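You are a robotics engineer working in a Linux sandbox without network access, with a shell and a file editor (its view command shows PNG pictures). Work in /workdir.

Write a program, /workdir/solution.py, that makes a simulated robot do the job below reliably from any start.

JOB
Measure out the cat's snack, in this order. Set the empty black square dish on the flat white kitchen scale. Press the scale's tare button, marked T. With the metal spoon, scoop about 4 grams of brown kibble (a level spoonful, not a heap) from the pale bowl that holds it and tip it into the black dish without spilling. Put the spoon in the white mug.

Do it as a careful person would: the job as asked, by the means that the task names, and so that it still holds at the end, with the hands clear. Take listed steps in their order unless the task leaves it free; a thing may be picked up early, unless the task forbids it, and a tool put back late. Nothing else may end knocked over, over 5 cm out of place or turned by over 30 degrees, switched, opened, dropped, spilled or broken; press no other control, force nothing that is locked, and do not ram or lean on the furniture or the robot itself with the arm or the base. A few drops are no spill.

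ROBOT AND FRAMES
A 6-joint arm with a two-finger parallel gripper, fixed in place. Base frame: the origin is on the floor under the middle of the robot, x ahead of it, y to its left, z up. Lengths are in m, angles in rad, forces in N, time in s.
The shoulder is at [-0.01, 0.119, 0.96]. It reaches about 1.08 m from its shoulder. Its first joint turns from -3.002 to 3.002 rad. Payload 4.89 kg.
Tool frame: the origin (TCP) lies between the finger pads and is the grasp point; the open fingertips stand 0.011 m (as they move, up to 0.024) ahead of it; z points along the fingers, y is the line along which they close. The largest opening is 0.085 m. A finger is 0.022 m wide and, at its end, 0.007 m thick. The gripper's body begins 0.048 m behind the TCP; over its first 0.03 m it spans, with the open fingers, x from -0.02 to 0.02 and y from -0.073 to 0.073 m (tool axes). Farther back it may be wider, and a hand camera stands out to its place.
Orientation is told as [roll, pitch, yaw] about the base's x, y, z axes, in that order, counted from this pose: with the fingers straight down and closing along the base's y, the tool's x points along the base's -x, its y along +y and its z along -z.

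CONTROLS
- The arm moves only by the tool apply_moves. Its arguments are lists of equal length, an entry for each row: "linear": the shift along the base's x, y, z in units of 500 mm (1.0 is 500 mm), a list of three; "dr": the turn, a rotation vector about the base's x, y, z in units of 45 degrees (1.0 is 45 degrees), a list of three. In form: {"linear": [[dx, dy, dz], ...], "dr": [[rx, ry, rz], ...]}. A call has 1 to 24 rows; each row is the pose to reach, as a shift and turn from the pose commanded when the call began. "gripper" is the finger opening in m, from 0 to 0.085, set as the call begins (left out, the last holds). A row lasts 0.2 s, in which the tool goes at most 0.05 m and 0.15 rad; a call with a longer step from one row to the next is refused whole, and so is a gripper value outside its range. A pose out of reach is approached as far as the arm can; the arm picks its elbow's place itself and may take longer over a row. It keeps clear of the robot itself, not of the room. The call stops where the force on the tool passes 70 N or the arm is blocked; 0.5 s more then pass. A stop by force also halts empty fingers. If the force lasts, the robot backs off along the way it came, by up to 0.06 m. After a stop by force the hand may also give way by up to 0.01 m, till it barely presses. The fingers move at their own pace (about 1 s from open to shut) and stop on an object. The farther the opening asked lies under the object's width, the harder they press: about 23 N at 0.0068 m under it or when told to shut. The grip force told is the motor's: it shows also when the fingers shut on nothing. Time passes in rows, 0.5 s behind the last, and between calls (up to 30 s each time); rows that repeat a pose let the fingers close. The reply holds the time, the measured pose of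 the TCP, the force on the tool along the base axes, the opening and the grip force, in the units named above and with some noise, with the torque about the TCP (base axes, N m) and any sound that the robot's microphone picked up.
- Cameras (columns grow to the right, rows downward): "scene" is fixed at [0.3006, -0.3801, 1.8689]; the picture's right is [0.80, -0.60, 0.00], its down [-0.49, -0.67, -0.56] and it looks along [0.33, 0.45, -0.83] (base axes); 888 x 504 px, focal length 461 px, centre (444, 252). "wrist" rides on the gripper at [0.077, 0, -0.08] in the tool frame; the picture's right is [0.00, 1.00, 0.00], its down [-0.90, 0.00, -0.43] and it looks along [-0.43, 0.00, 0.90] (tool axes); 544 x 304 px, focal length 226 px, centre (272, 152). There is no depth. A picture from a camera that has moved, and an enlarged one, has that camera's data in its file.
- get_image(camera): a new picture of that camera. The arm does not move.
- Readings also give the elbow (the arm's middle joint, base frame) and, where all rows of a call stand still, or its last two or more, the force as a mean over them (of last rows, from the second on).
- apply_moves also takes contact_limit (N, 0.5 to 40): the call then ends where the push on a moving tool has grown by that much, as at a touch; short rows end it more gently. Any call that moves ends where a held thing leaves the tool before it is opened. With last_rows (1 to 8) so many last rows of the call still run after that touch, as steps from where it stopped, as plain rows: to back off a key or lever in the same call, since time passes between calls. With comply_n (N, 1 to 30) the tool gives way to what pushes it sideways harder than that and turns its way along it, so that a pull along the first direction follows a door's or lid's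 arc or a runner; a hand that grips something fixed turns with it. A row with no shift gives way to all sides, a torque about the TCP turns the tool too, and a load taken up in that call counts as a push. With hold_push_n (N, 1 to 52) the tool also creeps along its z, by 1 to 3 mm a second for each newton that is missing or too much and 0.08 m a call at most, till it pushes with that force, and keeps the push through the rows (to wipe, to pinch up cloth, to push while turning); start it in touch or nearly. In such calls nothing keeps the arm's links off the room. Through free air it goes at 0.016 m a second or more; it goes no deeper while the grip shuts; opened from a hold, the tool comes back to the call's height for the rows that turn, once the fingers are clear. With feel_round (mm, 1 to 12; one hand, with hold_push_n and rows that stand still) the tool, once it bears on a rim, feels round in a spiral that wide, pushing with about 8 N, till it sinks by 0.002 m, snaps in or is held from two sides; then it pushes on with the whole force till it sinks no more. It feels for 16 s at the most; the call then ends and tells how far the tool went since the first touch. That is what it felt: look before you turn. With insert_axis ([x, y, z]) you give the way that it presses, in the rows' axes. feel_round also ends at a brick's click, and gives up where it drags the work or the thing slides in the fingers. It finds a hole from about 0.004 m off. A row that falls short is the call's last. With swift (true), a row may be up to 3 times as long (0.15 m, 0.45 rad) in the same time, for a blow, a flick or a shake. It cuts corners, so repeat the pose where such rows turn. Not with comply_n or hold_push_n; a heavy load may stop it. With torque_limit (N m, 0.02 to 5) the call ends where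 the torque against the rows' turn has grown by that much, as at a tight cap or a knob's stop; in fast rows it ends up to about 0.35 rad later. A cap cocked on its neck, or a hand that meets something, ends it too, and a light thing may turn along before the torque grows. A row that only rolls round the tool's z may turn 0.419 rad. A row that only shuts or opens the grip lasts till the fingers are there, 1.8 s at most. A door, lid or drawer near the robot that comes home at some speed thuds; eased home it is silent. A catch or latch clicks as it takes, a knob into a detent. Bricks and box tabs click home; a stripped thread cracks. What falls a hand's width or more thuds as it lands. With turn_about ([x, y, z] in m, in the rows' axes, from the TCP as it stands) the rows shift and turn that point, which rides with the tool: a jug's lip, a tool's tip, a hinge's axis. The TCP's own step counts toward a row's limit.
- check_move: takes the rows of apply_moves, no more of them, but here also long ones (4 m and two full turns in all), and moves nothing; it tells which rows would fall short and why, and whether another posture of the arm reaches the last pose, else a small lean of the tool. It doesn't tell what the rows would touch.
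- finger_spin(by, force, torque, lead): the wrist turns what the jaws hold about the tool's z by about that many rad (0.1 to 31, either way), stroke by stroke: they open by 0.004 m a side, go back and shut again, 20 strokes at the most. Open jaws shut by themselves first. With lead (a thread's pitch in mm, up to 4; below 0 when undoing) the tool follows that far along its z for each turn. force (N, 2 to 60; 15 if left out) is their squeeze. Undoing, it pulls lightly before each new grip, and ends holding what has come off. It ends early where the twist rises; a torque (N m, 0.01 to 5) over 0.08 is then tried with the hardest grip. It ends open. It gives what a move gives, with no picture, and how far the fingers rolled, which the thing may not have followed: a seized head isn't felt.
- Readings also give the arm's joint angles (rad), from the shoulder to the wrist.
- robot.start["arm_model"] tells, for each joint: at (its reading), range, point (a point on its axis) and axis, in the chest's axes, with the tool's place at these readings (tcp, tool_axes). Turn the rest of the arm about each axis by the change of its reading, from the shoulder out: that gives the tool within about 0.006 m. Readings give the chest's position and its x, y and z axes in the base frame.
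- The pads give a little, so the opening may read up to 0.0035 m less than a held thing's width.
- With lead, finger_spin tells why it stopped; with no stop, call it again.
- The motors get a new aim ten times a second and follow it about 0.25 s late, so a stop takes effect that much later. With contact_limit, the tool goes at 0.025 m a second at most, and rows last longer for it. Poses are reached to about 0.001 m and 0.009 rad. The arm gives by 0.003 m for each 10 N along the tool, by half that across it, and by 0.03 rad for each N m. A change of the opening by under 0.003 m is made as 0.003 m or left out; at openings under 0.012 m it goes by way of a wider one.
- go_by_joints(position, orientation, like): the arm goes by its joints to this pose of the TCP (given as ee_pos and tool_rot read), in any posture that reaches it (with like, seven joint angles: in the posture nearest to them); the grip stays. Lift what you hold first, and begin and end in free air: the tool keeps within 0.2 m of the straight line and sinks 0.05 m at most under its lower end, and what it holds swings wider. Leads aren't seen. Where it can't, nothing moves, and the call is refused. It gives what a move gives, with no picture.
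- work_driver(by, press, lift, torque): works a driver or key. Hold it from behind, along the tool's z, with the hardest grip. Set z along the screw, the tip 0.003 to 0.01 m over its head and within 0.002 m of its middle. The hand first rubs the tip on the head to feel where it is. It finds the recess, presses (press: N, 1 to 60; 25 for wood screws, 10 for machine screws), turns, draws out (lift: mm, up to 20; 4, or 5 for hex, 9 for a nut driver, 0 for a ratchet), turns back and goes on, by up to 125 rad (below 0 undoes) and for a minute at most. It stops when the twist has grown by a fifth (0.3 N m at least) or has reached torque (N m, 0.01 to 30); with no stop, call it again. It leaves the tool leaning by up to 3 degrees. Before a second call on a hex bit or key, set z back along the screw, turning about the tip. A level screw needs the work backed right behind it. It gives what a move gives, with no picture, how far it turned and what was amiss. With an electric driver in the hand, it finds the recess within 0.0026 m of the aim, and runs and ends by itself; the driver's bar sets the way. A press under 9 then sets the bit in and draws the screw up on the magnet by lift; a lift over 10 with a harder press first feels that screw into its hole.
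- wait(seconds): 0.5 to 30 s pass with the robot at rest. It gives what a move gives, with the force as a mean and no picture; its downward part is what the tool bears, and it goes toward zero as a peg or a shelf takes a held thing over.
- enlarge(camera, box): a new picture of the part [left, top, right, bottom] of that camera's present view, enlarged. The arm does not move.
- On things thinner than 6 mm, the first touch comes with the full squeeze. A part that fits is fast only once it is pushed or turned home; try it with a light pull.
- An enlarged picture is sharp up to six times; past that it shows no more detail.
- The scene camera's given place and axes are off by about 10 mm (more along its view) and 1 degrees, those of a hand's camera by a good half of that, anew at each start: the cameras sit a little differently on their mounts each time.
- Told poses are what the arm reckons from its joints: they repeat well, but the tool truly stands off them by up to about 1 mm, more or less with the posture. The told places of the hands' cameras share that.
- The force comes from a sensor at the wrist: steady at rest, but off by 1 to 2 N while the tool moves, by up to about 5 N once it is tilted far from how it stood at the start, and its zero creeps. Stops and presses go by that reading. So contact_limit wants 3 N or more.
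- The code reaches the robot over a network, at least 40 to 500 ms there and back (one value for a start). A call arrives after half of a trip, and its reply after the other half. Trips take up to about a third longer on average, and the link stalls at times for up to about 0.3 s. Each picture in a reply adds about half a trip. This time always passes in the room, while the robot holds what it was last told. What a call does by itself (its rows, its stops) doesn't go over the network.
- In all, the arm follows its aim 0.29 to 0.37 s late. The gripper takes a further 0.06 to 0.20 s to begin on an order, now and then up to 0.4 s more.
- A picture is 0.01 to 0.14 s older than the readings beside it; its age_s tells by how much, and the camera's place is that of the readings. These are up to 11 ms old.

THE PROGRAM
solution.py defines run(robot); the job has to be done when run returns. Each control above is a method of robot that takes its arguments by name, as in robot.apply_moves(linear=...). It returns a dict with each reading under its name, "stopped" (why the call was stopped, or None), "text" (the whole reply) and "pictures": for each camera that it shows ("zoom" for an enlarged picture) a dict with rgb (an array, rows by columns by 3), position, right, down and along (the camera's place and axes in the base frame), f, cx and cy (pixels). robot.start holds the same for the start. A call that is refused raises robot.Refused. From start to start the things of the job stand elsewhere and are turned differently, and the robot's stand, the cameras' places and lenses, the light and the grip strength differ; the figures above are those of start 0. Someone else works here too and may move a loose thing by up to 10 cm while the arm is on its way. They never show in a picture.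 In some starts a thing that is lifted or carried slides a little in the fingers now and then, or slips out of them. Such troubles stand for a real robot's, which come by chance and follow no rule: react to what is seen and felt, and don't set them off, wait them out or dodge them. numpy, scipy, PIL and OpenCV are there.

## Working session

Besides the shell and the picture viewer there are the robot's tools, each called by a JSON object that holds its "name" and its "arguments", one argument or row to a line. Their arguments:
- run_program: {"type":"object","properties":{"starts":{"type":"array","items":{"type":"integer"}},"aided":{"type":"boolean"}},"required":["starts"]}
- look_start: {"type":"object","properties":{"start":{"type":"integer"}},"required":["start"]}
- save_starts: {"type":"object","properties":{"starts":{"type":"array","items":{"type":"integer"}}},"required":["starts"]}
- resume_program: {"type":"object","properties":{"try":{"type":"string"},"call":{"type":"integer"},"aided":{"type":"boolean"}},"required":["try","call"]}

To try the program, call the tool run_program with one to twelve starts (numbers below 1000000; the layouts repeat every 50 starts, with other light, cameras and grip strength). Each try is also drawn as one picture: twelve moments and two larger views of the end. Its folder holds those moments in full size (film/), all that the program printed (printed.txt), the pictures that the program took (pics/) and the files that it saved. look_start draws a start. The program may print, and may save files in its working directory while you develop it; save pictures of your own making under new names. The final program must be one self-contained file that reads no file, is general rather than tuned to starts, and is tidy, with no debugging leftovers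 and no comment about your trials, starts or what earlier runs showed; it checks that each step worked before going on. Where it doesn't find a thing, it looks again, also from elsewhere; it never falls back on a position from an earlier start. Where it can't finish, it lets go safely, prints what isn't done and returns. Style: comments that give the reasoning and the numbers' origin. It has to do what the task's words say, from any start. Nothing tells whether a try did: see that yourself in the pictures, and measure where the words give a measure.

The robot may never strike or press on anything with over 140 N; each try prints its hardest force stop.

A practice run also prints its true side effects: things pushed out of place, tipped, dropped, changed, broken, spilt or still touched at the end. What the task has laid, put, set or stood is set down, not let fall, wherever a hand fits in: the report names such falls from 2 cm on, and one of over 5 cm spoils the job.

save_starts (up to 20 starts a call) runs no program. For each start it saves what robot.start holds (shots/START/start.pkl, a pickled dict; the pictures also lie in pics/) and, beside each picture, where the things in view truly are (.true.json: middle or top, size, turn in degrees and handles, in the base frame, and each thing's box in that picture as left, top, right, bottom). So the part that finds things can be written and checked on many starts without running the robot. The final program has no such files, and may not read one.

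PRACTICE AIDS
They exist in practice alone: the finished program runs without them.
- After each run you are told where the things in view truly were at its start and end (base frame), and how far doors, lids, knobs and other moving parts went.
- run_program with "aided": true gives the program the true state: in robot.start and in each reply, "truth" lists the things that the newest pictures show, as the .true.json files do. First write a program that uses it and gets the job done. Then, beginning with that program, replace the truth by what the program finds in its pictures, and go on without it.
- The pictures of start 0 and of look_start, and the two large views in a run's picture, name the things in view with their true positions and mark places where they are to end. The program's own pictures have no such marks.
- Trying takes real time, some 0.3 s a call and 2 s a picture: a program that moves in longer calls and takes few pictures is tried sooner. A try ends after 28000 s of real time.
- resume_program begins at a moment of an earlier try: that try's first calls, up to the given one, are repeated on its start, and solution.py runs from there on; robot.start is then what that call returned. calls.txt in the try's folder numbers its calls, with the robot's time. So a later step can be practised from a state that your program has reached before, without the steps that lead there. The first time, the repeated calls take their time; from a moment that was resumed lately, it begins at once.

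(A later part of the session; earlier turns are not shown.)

```bash
cd /workdir && ls && wc -l src/*.py && ls runs | tail -20 && ls runs/021_start1
```

```text
build.sh
dev
pics
runs
shots
solution.py
src
start0
view
   71 src/a_head.py
  222 src/b_view.py
  116 src/c_scale.py
  136 src/d_things.py
  217 src/f_hand.py
  553 src/g_job.py
 1315 total
014_start9
015_start1
015_start16
015_start7
016_start1
016_start16
017_start1
017_start2
017_start3
018_start1
019_start1
020_start16
020_start2
020_start3
020_start5
020_start6
021_start1
021_start2
021_start3
021_start7
calls.txt
film
film.png
log.pkl
pics
printed.txt
solution.py
trace.txt
```

```bash
cd /workdir && cat src/a_head.py src/f_hand.py
```

```text
"""Measure out the cat's snack: dish on the scale, tare, 4 g of kibble, spoon in the mug.

Everything is found with the hand camera, which is first calibrated on the scale's
display. Each thing is looked at again just before it is used, since it may have been
moved, and each step is checked by the grip's opening, a picture or the display.

Lengths are in m and angles in rad. The things' sizes were measured in rectified
pictures of them; heights count from the worktop.
"""
import copy
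from collections import namedtuple

import cv2
import numpy as np
from scipy import ndimage
from scipy.optimize import least_squares
from scipy.spatial.transform import Rotation

UP = np.array([0.0, 0.0, 1.0])
DEG = np.pi / 180

# The hand, in the tool's frame (from the robot's description).
CAMERA_AT = np.array([0.077, 0.0, -0.08])
CAMERA_AXES = np.array([[0.0, -0.9026, -0.4305], [1.0, 0.0, 0.0], [0.0, -0.4305, 0.9026]])
CAMERA_SIZE = np.array([544, 304])
FINGER_REACH = 0.024            # shut fingertips, ahead of the TCP
FINGER_HALF_WIDTH = 0.011
WIDE_OPEN = 0.085

# A worktop's usual height. It only aims the first search; the true one is measured.
USUAL_WORKTOP = 0.90


class Trouble(Exception):
    """A step that cannot be finished."""


class Setback(Exception):
    """Something has slipped or moved: free the hand, look afresh and go on."""


def level(heading):
    """The level unit vector at this heading from the base's x."""
    return np.array([np.cos(heading), np.sin(heading), 0.0])


def turned(heading):
    """The rotation by this heading about the vertical."""
    return Rotation.from_rotvec(heading * UP).as_matrix()


def tool_axes(heading, dip=0.0):
    """Tool axes with x (the camera's side) at this heading, dipping below the level.

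    Without dip the fingers point straight down; heading pi is the pose that the
    robot's orientation readings count from.
    """
    x = np.cos(dip) * level(heading) - np.sin(dip) * UP
    z = -np.cos(dip) * UP - np.sin(dip) * level(heading)
    return np.column_stack([x, np.cross(z, x), z])


def wrapped(angle, period=2 * np.pi):
    """The angle brought to within half a period of zero."""
    return (angle + period / 2) % period - period / 2


def flat_distance(a, b):
    return float(np.hypot(a[0] - b[0], a[1] - b[1]))




# ---------------------------------------------------------------------------------------
# The arm

# The TCP's place, and the tool's heading and dip as in tool_axes.
Pose = namedtuple("Pose", "at heading dip")


def shifted(pose, shift):
    return pose._replace(at=pose.at + shift)


class Hand:
    """Moves the tool along straight legs and takes pictures with its camera."""

    def __init__(self, robot):
        self.robot = robot
        self.mount = np.zeros(6)
        self.focal = robot.start["pictures"]["wrist"]["f"]
        self.least_opening = None       # while something is held: less means it is gone
        self._note(robot.start)
        self.aim, self.aim_axes = self.at, self.axes

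    def _note(self, reply):
        self.at = np.array(reply["ee_pos"], float)
        self.axes = Rotation.from_euler("xyz", reply["tool_rot"]).as_matrix() @ tool_axes(np.pi)
        self.opening = reply["opening"]
        self.joints = reply["joint angles"]
        if self.holds and (self.opening < self.least_opening
                           or "left the" in (reply["stopped"] or "")):
            self.least_opening = None
            self.aim, self.aim_axes = self.at, self.axes
            raise Setback("the held thing slipped out")

    @property
    def holds(self):
        return self.least_opening is not None

    @property
    def pose(self):
        """The commanded pose, its heading counted so that the wrist's stop is not crossed."""
        side = np.cross(UP, self.aim_axes[:, 1])
        by_joints = np.pi + self.joints[0] - self.joints[-1]
        return Pose(self.aim, by_joints + wrapped(np.arctan2(side[1], side[0]) - by_joints),
                    np.arctan2(-self.aim_axes[2, 0], -self.aim_axes[2, 2]))

    def nearest_heading(self, heading):
        """The heading, or the nearest that the last joint's +-3.05 rad allow from here."""
        middle = np.pi + self.joints[0]
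        return middle + np.clip(wrapped(heading - middle), -3.0, 3.0)

    def try_move(self, *poses, step=0.04, turn=0.13, hold=0, **options):
        """Go through the poses, at most `step` and `turn` to a row; False if cut short."""
        rows, last = [], self.pose
        for pose in poses:
            swing = np.hypot(pose.heading - last.heading, pose.dip - last.dip)
            count = int(max(np.linalg.norm(pose.at - last.at) / step, swing / turn)) + 1
            for share in np.arange(1, count + 1) / count:
                at, heading, dip = (a + (b - a) * share for a, b in zip(last, pose))
                rows.append((at, tool_axes(heading, dip)))
            last = pose
        rows += rows[-1:] * hold
        return all(self._run(rows[i:i + 24], options) for i in range(0, len(rows), 24))

    def _run(self, rows, options):
        reply = self.robot.apply_moves(
            linear=[((at - self.aim) / 0.5).tolist() for at, _ in rows],
            dr=[(Rotation.from_matrix(axes @ self.aim_axes.T).as_rotvec() / (45 * DEG)).tolist()
                for _, axes in rows], **options)
        self._note(reply)
        at, axes = rows[-1]
        lag = Rotation.from_matrix(self.axes @ axes.T).as_rotvec()
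        done = (not reply["stopped"] and np.linalg.norm(self.at - at) < 0.008
                and np.linalg.norm(lag) < 0.05)
        # Rows count from the commanded pose, which is not told. After a whole move it is
        # the last row; leaning a quarter toward the reading bleeds off old errors without
        # doubling the arm's 1 mm scatter. After a stop it is where the tool stands.
        share = 0.25 if done else 1.0
        self.aim = at + share * (self.at - at)
        self.aim_axes = Rotation.from_rotvec(share * lag).as_matrix() @ axes
        return done

    def move(self, *poses, **options):
        if not self.try_move(*poses, **options):
            raise Trouble("the arm was stopped on its way")

    def touches(self, pose, limit=3, step=0.002):
        """Creep toward the pose; whether a push of `limit` newtons ended the move."""
        return not self.try_move(pose, step=step, contact_limit=limit)

    def rise(self, height, **options):
        self.move(shifted(self.pose, height * UP), **options)

    def open(self, opening):
        """Let go, giving the fingers the second that they need."""
        self.least_opening = None
        self.try_move(self.pose, hold=4, gripper=opening)

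    def shut_on(self, least, most):
        """Shut the fingers; whether they now hold something of about this thickness."""
        self.try_move(self.pose, hold=5, gripper=0.0)
        if least < self.opening < most:
            self.least_opening = least
        return self.holds

    def _view(self, reply, camera):
        """The reply's picture, less what each finger and its links hide."""
        picture = reply["pictures"][camera]
        # The camera's told place is also the freshest reading of the tool's.
        self.axes = told_axes(picture) @ CAMERA_AXES.T
        self.at = np.asarray(picture["position"]) - self.axes @ CAMERA_AT
        view = View(picture, self.mount)
        gap = self.opening / 2
        tip = FINGER_REACH + 0.002 - 0.013 * (self.opening / WIDE_OPEN) ** 2
        for side in (1, -1):
            pad = [(x, side * y, z) for x in (-0.013, 0.013) for y in (gap - 0.002, gap + 0.011)
                   for z in (tip, tip - 0.04)]
            links = [(x, side * y, z) for x in (-0.016, 0.016) for y, z in
                     ((gap - 0.002, tip - 0.035), (gap + 0.02, tip - 0.035),
                      (max(gap - 0.02, 0.0), -0.05), (0.075, -0.05))]
            for part in (pad, links):
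                view.hide(self.at + np.array(part) @ self.axes.T)
        return view

    def look(self):
        return self._view(self.robot.get_image(camera="wrist"), "wrist")

    @property
    def camera(self):
        """The camera's true place and axes in the tool's frame."""
        return (CAMERA_AT + CAMERA_AXES @ self.mount[:3],
                CAMERA_AXES @ Rotation.from_rotvec(self.mount[3:]).as_matrix())

    def look_closely(self, points):
        """An enlarged picture that takes in these points, as far as the camera sees them."""
        at, axes = self.camera
        local = ((points - self.at) @ self.axes - at) @ axes
        pixels = CAMERA_SIZE / 2 + self.focal * local[:, :2] / local[:, 2:]
        size = CAMERA_SIZE * np.clip((np.ptp(pixels, axis=0) / CAMERA_SIZE).max(), 0.17, 1.0)
        corner = np.clip((pixels.min(0) + pixels.max(0) - size) / 2, 0, CAMERA_SIZE - size)
        box = [int(value) for value in (*corner, *(corner + size))]
        return self._view(self.robot.enlarge(camera="wrist", box=box), "zoom")

    def pose_to_see(self, target, pixel, distance, heading, dip):
        """The pose from which the target shows at this pixel, this far from the camera."""
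        ray = np.append((np.array(pixel) - CAMERA_SIZE / 2) / self.focal, 1.0)
        offset = CAMERA_AT + CAMERA_AXES @ ray * distance / np.linalg.norm(ray)
        return Pose(target - tool_axes(heading, dip) @ offset, heading, dip)


# The spoon is pinched by its handle's edges, with the cup under the camera. A grip is
# the point of the tool's frame that the handle's underside passes through, that point's
# distance from the tip, and the tool's tilt against the spoon.
Grip = namedtuple("Grip", "pinch length tilt")

# On the worktop only the pads' last 3 mm get a hold: the heel of the fingertips rests
# beside the handle. Any more tilt would leave too little pad on the edge.
EDGE_GRIP = Grip(np.array([-FINGER_HALF_WIDTH, 0.0, FINGER_REACH]), 0.086, 11 * DEG)
# With room under the handle it lies 11 mm deep in the pads, at about its point of
# balance. The tilt keeps the tool more upright when the spoon points down.
FULL_GRIP = Grip(np.array([0.0, 0.0, 0.013]), 0.076, 25 * DEG)
# Held farther back, it stands on the mug's floor with the fingers still above the rim.
LONG_GRIP = FULL_GRIP._replace(length=0.108)


class HeldSpoon:
    """Where the spoon sits in the hand: as it was gripped, plus what it has slid since."""

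    def __init__(self, hand, grip):
        self.hand, self.grip = hand, grip
        sin, cos = np.sin(grip.tilt), np.cos(grip.tilt)
        self.axes = np.array([[cos, 0.0, sin], [0.0, -1.0, 0.0], [sin, 0.0, -cos]])
        self.slide = np.zeros(3)        # in the spoon's axes
        self.height_error = None

    def in_tool(self, points):
        along = np.asarray(points) + self.slide + (self.grip.length, 0.0, 0.0)
        return self.grip.pinch + along @ self.axes.T

    def in_base(self, points):
        return self.hand.at + self.in_tool(points) @ self.hand.axes.T

    def own(self, view):
        """The picture just taken, in the spoon's frame."""
        return view.in_frame(self.in_base(np.zeros(3)), self.hand.axes @ self.axes)

    def pose(self, tip, heading, pitch):
        """The tool's pose for the spoon's tip at this point, pitched down by so much."""
        dip = pitch - self.grip.tilt
        return Pose(tip - tool_axes(heading, dip) @ self.in_tool(CUP_HEIGHT * UP), heading, dip)

    def measure(self):
        """Take the slide from the cup's rim in a picture; whether the grip is still good.

        The cup's height only shows in its size. The first picture, taken while the spoon
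        still lies on its support, tells how far off that reads.
        """
        box = [(x, y, CUP_HEIGHT) for x in (-0.068, 0.008) for y in (-0.025, 0.025)]
        view = self.own(self.hand.look_closely(self.in_base(box)))
        # It mostly slides back and down, or sags at the cup.
        found = max((CUP.fit(view, (x, 0.0, z), 0.0, (0.005, 0.003, 0.002), lifted=True)
                     for x in (0.0, -0.006, -0.012, 0.006) for z in (0.0, -0.012)),
                    key=lambda found: found.score)
        if found.score < 0.5:
            return False
        if self.height_error is None:
            self.height_error = found.at[2]
        self.slide += found.at - self.height_error * UP
        return bool(np.all(np.abs(self.slide) < (0.008, 0.006, 0.004)))

    def hide_in(self, view, margin):
        """Mask the handle, and the cup with this margin round it."""
        rim = CUP.rings[0] + margin * CUP.normals
        view.hide(self.in_base(rim))
        view.hide(self.in_base([(x, y, 0.002) for x in (-0.05, -0.12) for y in (-0.008, 0.008)]))
        return view
```

```bash
cd /workdir && cat src/g_job.py
```

```text
# ---------------------------------------------------------------------------------------
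# Finding things and getting to them

# Tall appliances line the back of the worktop, from 0.16 behind the scale's display. The
# hand travels in a lane in front of them, and looks from no farther in than its own
# width allows.
LANE, LANE_LIMIT = 0.055, 0.09

# Calibration views of the display: heading, dip, pixel and distance.
CALIBRATION = [(180, 0, (272, 90), 0.19), (180, 0, (420, 110), 0.27), (255, 25, (330, 130), 0.22),
               (255, -20, (272, 125), 0.20), (180, 20, (140, 70), 0.24), (105, 25, (220, 60), 0.20),
               (105, -20, (272, 140), 0.21)]


class Kitchen:
    """The hand at the worktop, with what it has seen there."""

    def __init__(self, robot):
        self.hand = Hand(robot)
        self.worktop = USUAL_WORKTOP
        self.scale = None
        self.front = None           # the display's x when first seen; the lane counts from it
        self.last_seen = {}         # for each thing, the places to look first

    def above(self, at, height):
        return np.array([at[0], at[1], self.worktop + height])

    def on_scale(self, offset):
        return self.scale.at + turned(self.scale.heading) @ offset

    def place_of(self, thing):
        return self.last_seen[thing.name][0]

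    def note(self, thing, at):
        self.last_seen[thing.name].insert(0, at)
        del self.last_seen[thing.name][3:]

    def travel(self, pose, **options):
        """A free move. A long one goes up, along the lane, and straight down at its end."""
        here, legs = self.hand.pose, []
        if flat_distance(here.at, pose.at) > 0.05 or abs(here.heading - pose.heading) > 0.3:
            z = max(here.at[2], pose.at[2])
            start, end = (shifted(p, (z - p.at[2]) * UP) for p in (here, pose))
            lane = [shifted(p, np.array([min(self.front + LANE - p.at[0], 0.0), 0.0, 0.0]))
                    for p in (start, end)]
            legs = [start, *lane, end]
        self.hand.move(*legs, pose, **options)

    def get_bearings(self):
        """Look along the worktop, and calibrate the camera on the scale's display."""
        survey = []
        # The first three stations take in the worktop within reach; the others look again
        # from higher up and from farther to the sides.
        for x, y, height in ((0.54, 0.35, 0.29), (0.54, 0.05, 0.29), (0.54, -0.28, 0.29),
                             (0.5, -0.5, 0.33), (0.58, -0.25, 0.35), (0.48, -0.1, 0.33),
                             (0.5, 0.55, 0.33)):
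            if self.scale is not None and len(survey) >= 3:
                break
            self.hand.move(Pose(self.above((x, y), height), np.pi, 5 * DEG), gripper=WIDE_OPEN)
            view, centre = self.hand.look(), (x + 0.1, y)
            survey.append((view.picture, centre))
            self.scale = self.scale or find_scale(view, self.above(centre, SCALE_HEIGHT), 0.25)
        if self.scale is None:
            raise Trouble("the scale was not found")
        self.calibrate()
        self.front, self.worktop = self.scale.at[0], self.scale.at[2] - SCALE_HEIGHT
        for thing in (DISH, BOWL, SPOON, MUG):
            sightings = [spot(thing, View(picture, self.hand.mount), self.above(centre, 0.0), 0.24)
                         for picture, centre in survey]
            # White things on the scale's spot are the scale itself.
            self.last_seen[thing.name] = [
                found.at for found in sorted(filter(None, sightings), key=lambda f: -f.score)
                if thing is DISH or self.lift_at(found.at) == 0]

    def calibrate(self):
        for _ in range(3):
            sightings = []
            for heading, dip, pixel, distance in CALIBRATION:
                self.hand.move(self.hand.pose_to_see(self.scale.at, pixel, distance,
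                                                     heading * DEG, dip * DEG))
                view = self.hand.look()
                found = find_scale(view, self.scale.at, 0.14)
                if found is not None:
                    sightings.append((view, found))
            if len(sightings) >= 5:
                mount, scale, misfit = solve_mount(sightings)
                # A good fit leaves 0.3 mm; much more means that the scale moved meanwhile.
                if misfit < 0.0008:
                    self.hand.mount, self.scale = mount, scale
                    return
            if sightings:
                self.scale = sightings[-1][1]
        raise Trouble("the camera could not be calibrated on the scale")

    def lift_at(self, at):
        """How high the scale holds a dish here: fully, with one edge, or not at all."""
        local = (at - self.on_scale(BODY_AT)) @ turned(self.scale.heading)
        outside = (np.abs(local[:2]) - BODY_HALF).max()
        return SCALE_HEIGHT if outside < 0 else 0.012 if outside < DISH_HALF - 0.003 else 0.0

    def spot(self, thing, view, guess, half):
        """The thing near the guess, standing on the worktop or, if it is the dish, the scale."""
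        for lift in (SCALE_HEIGHT, 0.0, 0.012) if thing is DISH else (0.0,):
            found = spot(thing, view, self.above(guess, lift), half)
            if found is not None and (thing is not DISH or self.lift_at(found.at) == lift):
                return found
        return None

    def look_at(self, at):
        """A picture of this point from the lane, with the hand empty and wide open."""
        # From 0.034 behind it, the point shows well clear of the fingers. If the lane does
        # not allow that, the hand goes higher and dips, which turns the view to the back.
        x = min(at[0] + 0.034, self.front + LANE_LIMIT)
        short = at[0] + 0.034 - x
        stand = self.above((x, at[1]), 0.16 + min(short, 0.1))
        dip = min(np.arctan2(short, stand[2] + 0.08 - at[2]), 27 * DEG)
        self.travel(Pose(stand, np.pi, dip), gripper=WIDE_OPEN)
        return self.hand.look()

    def locate(self, thing):
        """Find a thing from close by: where it was last seen, else all along the worktop."""
        sweep = [np.array([self.front + depth, self.scale.at[1] + along, 0.0])
                 for depth, alongs in ((0.06, (0.0, 0.2, 0.4, 0.6, 0.8)), (0.22, (0.7, 0.5, 0.3)))
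                 for along in alongs]
        for guess in self.last_seen[thing.name] + sweep:
            # Off the middle of the picture a find is less sure, so it gets a second look.
            for half in (0.15, 0.04, 0.04):
                view = self.look_at(self.above(guess, thing.outline.rings[0, 0, 2]))
                found = self.spot(thing, view, guess, half)
                if found is None:
                    break
                if flat_distance(found.at, guess) < 0.02:
                    self.note(thing, found.at)
                    return found
                guess = found.at
        raise Trouble(f"the {thing.name} was not found")

    def confirm(self, thing, found):
        """From the last pose before the grasp: the thing's place, if it is still there."""
        again = thing.outline.fit(self.hand.look(), found.at, found.heading, (0.004, 0.003, 0.002))
        if again.score < 0.62 or flat_distance(again.at, found.at) > 0.006:
            raise Setback(f"the {thing.name} is not where it was")
        return found._replace(at=again.at)

    def scale_stands(self, view):
        """Whether the display is still in its place; if not, note where it is now."""
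        found = DISPLAY.fit(view, self.scale.at, self.scale.heading, (0.004, 0.003, 0.002))
        if found.score > 0.35 and flat_distance(found.at, self.scale.at) < 0.003:
            return True
        self.scale = find_scale(view, self.scale.at, 0.15) or self.scale
        return False

    def read_display(self):
        """The grams shown, read from where the hand stands; None if they cannot be read."""
        corners = [self.on_scale(np.array([x, y, 0.0])) for x in (-0.025, 0.025)
                   for y in (-0.042, 0.042)]
        view = self.hand.look_closely(np.array(corners))
        return read_grams(view, DISPLAY.fit(view, self.scale.at, self.scale.heading, (0.003, 0.002)))

    def weigh(self):
        """Go to the scale with the hand empty and read it, from a few sides if need be."""
        for aside in (0.0, 0.03, -0.03):
            self.scale_stands(self.look_at(self.scale.at + (-0.02, aside, 0.0)))
            grams = self.read_display()
            if grams is not None:
                return grams
        raise Trouble("the scale's display could not be read")


# ---------------------------------------------------------------------------------------
# The job

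TARGET_GRAMS = 4

# The spoon works along the worktop, toward the robot's right: the hand then leans over
# the lane, and not toward the appliances or the robot's own body.
STROKE = 270 * DEG
# Of the tip: the fingers hang 0.023 lower, and the dish on the scale stands 0.062 high.
CARRY_HEIGHT = 0.1
# A load slides off forward at a pitch of 12 degrees, and backward at 20.
CARRY_PITCH = -4 * DEG

# Into the mug the hand leans toward the robot and a little left, away from the kettle.
MUG_HEADING, MUG_PITCH = 155 * DEG, 76 * DEG

STEPS = ("setting the dish on the scale", "taring the scale", "measuring out 4 g of kibble",
         "putting the spoon in the mug")


def least_pitch(reach, height):
    """The flattest the spoon can lie with its tip there and its handle clear of the rim."""
    pitches = np.arange(0, 80, 0.25) * DEG
    over_rim = (height + (reach + BOWL_RADIUS - 0.004) * np.tan(pitches)
                - CUP_HEIGHT / np.cos(pitches) - BOWL_HEIGHT)
    return pitches[np.argmax(over_rim > 0.003)]


class Job(Kitchen):
    def __init__(self, robot):
        super().__init__(robot)
        self.done = set()
        self.spoon = None           # its seat, while it is held
        self.spoon_rest = None      # its tip and heading, where it was picked up
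        self.load = 0               # pieces on the spoon
        self.grams = 0              # the display's last reading since the tare
        self.served = 0             # pieces tipped into the dish

    def work(self):
        self.get_bearings()
        for _ in range(12):
            try:
                self.place_dish()
                if STEPS[1] not in self.done:
                    self.tare()
                if STEPS[3] in self.done:
                    return self.check_snack()
                self.grams = self.weigh() if self.served else 0
                self.locate(BOWL)
                self.locate(MUG)
                self.pick_up_spoon()
                self.measure_out()
                self.put_spoon_in_mug()
            except Setback as setback:
                print(f"Looking again: {setback}.")
                self.free_hand()
        raise Trouble("too many setbacks")

    def free_hand(self):
        """Put down what is held, the spoon where it came from, and lift the hand clear."""
        try:
            if self.hand.holds and self.spoon is not None:
                if self.load:
                    self.tip_back(self.hover(BOWL_PAST_SPOON))
                rest = self.spoon.pose(*self.spoon_rest, 0.0)
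                self.travel(shifted(rest, (CARRY_HEIGHT - CUP_HEIGHT) * UP))
                self.hand.move(shifted(rest, 0.025 * UP), step=0.02)
            if self.hand.holds:
                self.hand.touches(shifted(self.hand.pose, -0.06 * UP))
        except Setback:
            if self.hand.holds:
                self.load = 0
                return self.free_hand()
        self.spoon, self.load = None, 0
        self.hand.open(0.026)
        self.hand.rise(max(self.worktop + 0.14 - self.hand.at[2], 0.02))

    # The dish

    def place_dish(self):
        """See that the dish stands in the middle of the pan, and put it there if not."""
        self.done.discard(STEPS[0])
        for _ in range(3):
            dish = self.locate(DISH)
            if flat_distance(dish.at, self.on_scale(PAN_AT)) < 0.012:
                self.done.add(STEPS[0])
                return
            bowl = self.locate(BOWL)
            self.carry_dish(self.pinch_dish(dish, bowl), bowl)
            self.scale_stands(self.look_at(self.scale.at))
        raise Setback("the dish is not on the pan")

    @staticmethod
    def dish_pose(foot, heading):
        """The pinch on a wall of a dish standing there, the pads reaching 0.03 down it."""
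        wall = foot + (DISH_HALF - 0.0015) * level(heading - np.pi / 2)
        return Pose(wall + (DISH_HEIGHT - 0.03 + FINGER_REACH) * UP, heading, 0.0)

    def pinch_dish(self, dish, bowl):
        """The dish is wider than the grip, so take the wall that faces the robot."""
        def merit(heading):
            gap = flat_distance(self.dish_pose(dish.at, heading).at, bowl.at) - BOWL_RADIUS
            return np.cos(heading - STROKE + 10 * DEG) - 50 * max(0.04 - gap, 0.0)

        heading = self.hand.nearest_heading(max(dish.heading + np.arange(4) * np.pi / 2, key=merit))
        heading = min(heading, 300 * DEG)
        self.travel(shifted(self.dish_pose(dish.at, heading), 0.045 * UP), gripper=0.026)
        dish = self.confirm(DISH, dish)
        if self.hand.touches(self.dish_pose(dish.at, heading), limit=4, step=0.005):
            raise Setback("a finger met the dish's rim")
        if not self.hand.shut_on(0.0012, 0.008):         # the wall reads 2.8 mm
            raise Setback("the fingers missed the dish")
        return dish._replace(heading=heading)

    def carry_dish(self, dish, bowl):
        """Carry it low, so that a slip does no harm: just over the scale, or the bowl."""
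        pan, heading = self.on_scale(PAN_AT), STROKE + self.scale.heading
        path = [dish.at, pan]
        if flat_distance(dish.at, pan) > 0.08:
            path[1:1] = [np.array([min(at[0], self.front + LANE), at[1], at[2]]) for at in path]
        nearest = min(flat_distance(point, bowl.at) for a, b in zip(path, path[1:])
                      for point in np.linspace(a, b, 20))
        height = 0.012 + (BOWL_HEIGHT if nearest < BOWL_RADIUS + DISH_REACH + 0.008 else SCALE_HEIGHT)
        self.hand.move(self.dish_pose(self.above(dish.at, height), dish.heading), step=0.012)
        self.note(DISH, pan)
        self.hand.move(*(self.dish_pose(self.above(at, height), heading) for at in path[1:]),
                       step=0.025)
        if not self.scale_stands(self.hand.look()):
            pan, heading = self.on_scale(PAN_AT), STROKE + self.scale.heading
            self.hand.move(self.dish_pose(self.above(pan, height), heading), step=0.025)
        if not self.hand.touches(self.dish_pose(self.above(pan, -0.005), heading)):
            raise Setback("the dish met nothing to stand on")
        self.hand.open(0.026)
        self.hand.rise(0.06, step=0.02)

    # The tare

    def tare(self):
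        """Press T with the shut fingertips, harder each time, until the display shows 0."""
        if self.weigh() <= 0:
            raise Setback("the scale does not feel the dish")
        for force in (8, 14, 24, 40):
            button = self.on_scale(BUTTON_AT) + (BUTTON_HEIGHT + FINGER_REACH) * UP
            over = Pose(button + 0.012 * UP, np.pi, 0.0)
            self.travel(shifted(over, 0.04 * UP), gripper=0.0)
            self.hand.move(over, step=0.02)
            if not self.scale_stands(self.hand.look()):
                raise Setback("the scale is not where it was")
            # The arm gives 0.3 mm to the newton, and the button travels 2 mm.
            self.hand.touches(over._replace(at=button - (0.006 + 0.0003 * force) * UP), force)
            self.hand.move(shifted(over, 0.04 * UP), step=0.02)
            if self.weigh() == 0:
                self.done.add(STEPS[1])
                return
        raise Trouble("the scale did not tare")

    # The spoon

    def pick_up_spoon(self):
        found, seat = self.locate(SPOON), HeldSpoon(self.hand, EDGE_GRIP)
        self.travel(Pose(self.above(found.at, 0.14), np.pi, 0.0), gripper=0.024)
        # Where the wrist's stop leaves the fingers a few degrees off, they square the
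        # spoon up as they shut.
        heading = self.hand.nearest_heading(found.heading)

        def tip_of(spoon):
            pinch = spoon.at + (SPOON_LENGTH / 2 - EDGE_GRIP.length) * level(spoon.heading)
            return pinch + EDGE_GRIP.length * level(heading) + CUP_HEIGHT * UP

        self.travel(seat.pose(tip_of(found) + 0.025 * UP, heading, 0.0))
        self.spoon_rest = tip_of(self.confirm(SPOON, found)), heading
        pose = seat.pose(*self.spoon_rest, 0.0)
        # The handle is only 3 mm thick, so the fingertips have to rest on the worktop.
        self.hand.move(shifted(pose, 0.007 * UP), step=0.01)
        if not self.hand.touches(shifted(pose, -0.006 * UP)) or self.hand.at[2] > pose.at[2] + 0.0025:
            raise Setback("the fingers did not reach the worktop beside the spoon")
        self.shut_on_spoon(seat)

    def shut_on_spoon(self, seat):
        if not self.hand.shut_on(0.005, 0.013):          # the handle is 9 to 10 mm wide there
            raise Setback("the fingers missed the spoon")
        self.spoon = seat
        seat.measure()
        self.hand.rise(0.025, step=0.008)

    def spoon_pose(self, vessel, reach, height, pitch, aside=0.0, heading=STROKE):
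        """The tip `reach` past a vessel's middle, `height` over the worktop."""
        tip = self.above(vessel, height) + reach * level(heading) + aside * level(heading + np.pi / 2)
        return self.spoon.pose(tip, heading, pitch)

    def spoon_path(self, vessel, *points, **options):
        """Take the tip through these (reach, height, pitch) points."""
        self.hand.move(*(self.spoon_pose(vessel, *point) for point in points), **options)

    def hover(self, thing):
        """Bring the spoon over the bowl or dish, and find that again past it."""
        step, pitch = (0.025, CARRY_PITCH) if self.load else (0.035, 0.0)
        for height in (CARRY_HEIGHT, CARRY_HEIGHT + 0.06, CARRY_HEIGHT):
            guess = self.place_of(thing)
            self.travel(self.spoon_pose(guess, 0.02, height, pitch), step=step)
            view = self.spoon.hide_in(self.hand.look(), OVERHANG if self.load else 0.002)
            found = self.spot(thing, view, guess, 0.13)
            if found is not None:
                self.note(thing, found.at)
                if height == CARRY_HEIGHT and flat_distance(found.at, guess) < 0.012:
                    return found.at
        raise Setback(f"the {thing.name} is not where it was")

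    def hover_in_grip(self, grip):
        """Hover over the bowl with the spoon sitting well in this grip."""
        for _ in range(4):
            bowl = self.hover(BOWL_PAST_SPOON)
            if self.spoon.measure() and self.spoon.grip is grip:
                return bowl
            self.regrip(bowl, grip)
        raise Setback("the spoon does not stay put in the fingers")

    def regrip(self, bowl, grip):
        """Lay the spoon across the bowl's rim, where there is room under its handle."""
        def across(height):
            return self.spoon_pose(bowl, BOWL_RADIUS + CUP_HALF[0] - 0.003,
                                   BOWL_HEIGHT + CUP_HEIGHT + height, 0.0)

        self.hand.move(across(0.025), across(0.008), step=0.025)
        if not self.hand.touches(across(-0.008)):
            raise Setback("the spoon did not come to rest on the bowl")
        tip = self.spoon.in_base(CUP_HEIGHT * UP)
        self.spoon, seat = None, HeldSpoon(self.hand, grip)
        self.hand.open(0.02)
        self.hand.move(seat.pose(tip, STROKE, 0.0), step=0.008, turn=0.08)
        self.shut_on_spoon(seat)

    def scoop(self, bowl, start):
        """Push the pieces ahead of `start` to the bowl's wall, lift them, and count them.

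        The kibble lies one piece deep and only rolls ahead of the spoon in the open, so
        the tip follows the bowl's floor (7 mm up) and wall at about 3 mm, while the spoon
        flattens as fast as the rim behind it allows. Much faster, it flings pieces.
        """
        floor, steep = 0.0105, 55 * DEG
        self.spoon_path(bowl, (start, 0.065, 30 * DEG), (start - 0.002, 0.022, steep), step=0.025)
        self.spoon_path(bowl, (start, floor, steep), step=0.004)
        along = [(reach, floor, steep + (least_pitch(reach, floor) - steep) * share ** 1.5)
                 for share in (0.25, 0.5, 0.75, 1.0) for reach in [start + (0.04 - start) * share]]
        upward = [(reach, height, least_pitch(reach, height)) for reach, height in
                  ((0.0455, 0.0135), (0.0505, 0.0165), (0.0545, 0.024), (0.056, 0.034))]
        self.spoon_path(bowl, *along, *upward, (0.046, 0.048, 3 * DEG),
                        (0.038, 0.088, CARRY_PITCH), step=0.007, turn=0.08)
        box = [(x, y, CUP_HEIGHT) for x in (-0.055, 0.02) for y in (-0.035, 0.035)]
        view = self.hand.look_closely(self.spoon.in_base(box))
        # From here the load shows against the bowl's wall; the kibble below must not count.
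        view.hide([self.above(bowl, 0.011) + 0.05 * level(angle) for angle in np.arange(0, 6.3, 0.3)])
        return count_pieces(self.spoon.own(view))

    def tip_back(self, bowl):
        """Return the load to the bowl, from so low that nothing bounces out."""
        self.spoon_path(bowl, (0.033, 0.065, 0.0), (0.033, 0.042, 11 * DEG), (0.026, 0.032, 30 * DEG),
                        (0.02, 0.032, 48 * DEG), (0.02, 0.07, 20 * DEG), step=0.015)
        self.load = 0

    def fill_spoon(self, wanted):
        """Scoop until the spoon holds about this many pieces; a wrong load goes back."""
        # The later the stroke starts, the fewer pieces it gathers, give or take two.
        start = 0.012 + 0.003 * (TARGET_GRAMS / PIECE_GRAMS - wanted)
        # A short load can be topped up and an excess cannot be taken back, so with each
        # miss the shortfall allowed grows faster than the excess.
        for short, excess in ((1.5, 0.5),) * 3 + ((2.5, 0.8),) * 3 + ((5.0, 1.0),) * 4 + ((9.0, 2.0),) * 4:
            bowl = self.hover_in_grip(FULL_GRIP)
            self.load = 1
            count = self.scoop(bowl, float(np.clip(start, -0.005, 0.038)))
            if count and -short < count - wanted < excess:
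                self.load = count
                return True
            self.tip_back(bowl)
            start += 0.0015 * (count - wanted)
        return False

    def tip_into_dish(self):
        """Tip the load off as low as the dish's wall allows, and read the display."""
        dish = self.hover(DISH)
        if flat_distance(dish, self.on_scale(PAN_AT)) > 0.02:
            raise Setback("the dish is no longer on the pan")
        self.spoon.measure()
        self.served, self.load = self.served + self.load, 0
        self.spoon_path(dish, (0.008, 0.08, 6 * DEG), (0.006, 0.067, 15 * DEG), (0.004, 0.05, 32 * DEG),
                        (0.004, 0.048, 50 * DEG), step=0.008, turn=0.08, hold=2)
        self.spoon_path(dish, (0.006, 0.08, 35 * DEG), (0.02, CARRY_HEIGHT, 0.0, -0.03),
                        step=0.025, hold=3)
        self.grams = self.read_display()
        if self.grams is None:
            raise Setback("the display cannot be read past the spoon")

    def measure_out(self):
        """One spoonful should do; more is only added if the display says it is short."""
        for _ in range(4):
            if self.grams >= TARGET_GRAMS:
                break
            # The display rounds to whole grams; within that, go by the pieces counted.
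            there = np.clip(self.served * PIECE_GRAMS, self.grams - 0.4, self.grams + 0.4)
            if not self.fill_spoon((TARGET_GRAMS - there) / PIECE_GRAMS):
                break
            self.tip_into_dish()
        if abs(self.grams - TARGET_GRAMS) <= 1:
            self.done.add(STEPS[2])

    # The mug

    @staticmethod
    def mug_mouth(view, mug):
        """The brightness across the mug's mouth, counted from that of its rim."""
        grid = level_grid(MUG_HEIGHT * UP, MUG_RADIUS, 0.001)
        radius = np.linalg.norm(grid[..., :2], axis=-1)
        shade = cv2.GaussianBlur(brightness(view.colours(mug + grid)[0]), (0, 0), 1.5)
        return (shade - np.percentile(shade[radius < MUG_RADIUS], 90))[radius < MUG_RADIUS - 0.007]

    def bring_spoon_to_mug(self):
        """Stop before and beside the mug, where the camera sees its rim past the spoon."""
        guess = self.place_of(MUG)
        lane = self.above((self.front + LANE - 0.06, guess[1] + 0.08), 0.0)
        for _ in range(3):
            self.hover_in_grip(LONG_GRIP)
            self.travel(self.spoon_pose(lane, 0.0, CARRY_HEIGHT, 0.0, heading=MUG_HEADING), step=0.035)
            if self.spoon.measure():
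                break
        else:
            raise Setback("the spoon does not stay put in the fingers")
        beside = self.hand.pose_to_see(guess + MUG_HEIGHT * UP, (170, 90), 0.2, MUG_HEADING, 20 * DEG)
        self.hand.move(self.spoon_pose(lane, 0.0, MUG_HEIGHT + 0.03, 25 * DEG, heading=MUG_HEADING),
                       beside, step=0.03)
        view = self.spoon.hide_in(self.hand.look(), 0.002)
        found = self.spot(MUG, view, guess, 0.02)
        if found is None or flat_distance(found.at, guess) > 0.008:
            raise Setback("the mug is not where it was")
        return found.at, view

    def put_spoon_in_mug(self):
        """Stand the spoon on the mug's floor, its handle near the far rim, and let it lean."""
        mug, before = self.bring_spoon_to_mug()
        beside = self.hand.pose

        # With the tip 12 mm toward the robot, the handle passes the far rim by 15 mm.
        def entry(height):
            return self.spoon_pose(mug, 0.012, height, MUG_PITCH, heading=MUG_HEADING)

        self.hand.move(entry(MUG_HEIGHT + 0.02), step=0.025)
        if self.hand.touches(entry(MUG_FLOOR + 0.003), limit=4, step=0.005):
            if self.hand.at[2] > entry(MUG_FLOOR + 0.012).at[2]:
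                self.hand.move(entry(MUG_HEIGHT + 0.02), beside, step=0.02)
                raise Setback("the spoon met the mug on its way in")
        self.spoon = None
        self.hand.open(0.02)
        self.hand.move(shifted(self.hand.pose, -0.06 * self.hand.aim_axes[:, 2]), step=0.01)
        self.hand.move(beside, step=0.03)
        # The handle crosses a tenth or more of the mouth.
        change = self.mug_mouth(self.hand.look(), mug) - self.mug_mouth(before, mug)
        if np.mean(np.abs(change) > 0.2) < 0.05:
            raise Setback("the spoon does not show in the mug")
        self.done.add(STEPS[3])

    def check_snack(self):
        """A last reading, and the hand up and away from everything."""
        self.grams = self.weigh()
        if abs(self.grams - TARGET_GRAMS) > 1:
            self.done.discard(STEPS[2])
        self.hand.rise(0.1)


def run(robot):
    job = Job(robot)
    try:
        job.work()
    except (Trouble, robot.Refused) as trouble:
        print(f"Stopping: {trouble}.")
        try:
            job.free_hand()
        except (Trouble, robot.Refused):
            job.hand.open(0.026)
    missing = [step for step in STEPS if step not in job.done]
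    if missing:
        print(f"Not done: {'; '.join(missing)}. The scale last showed {job.grams} g.")
    else:
        print(f"Done: the scale shows {job.grams} g, and the spoon is in the mug.")
```

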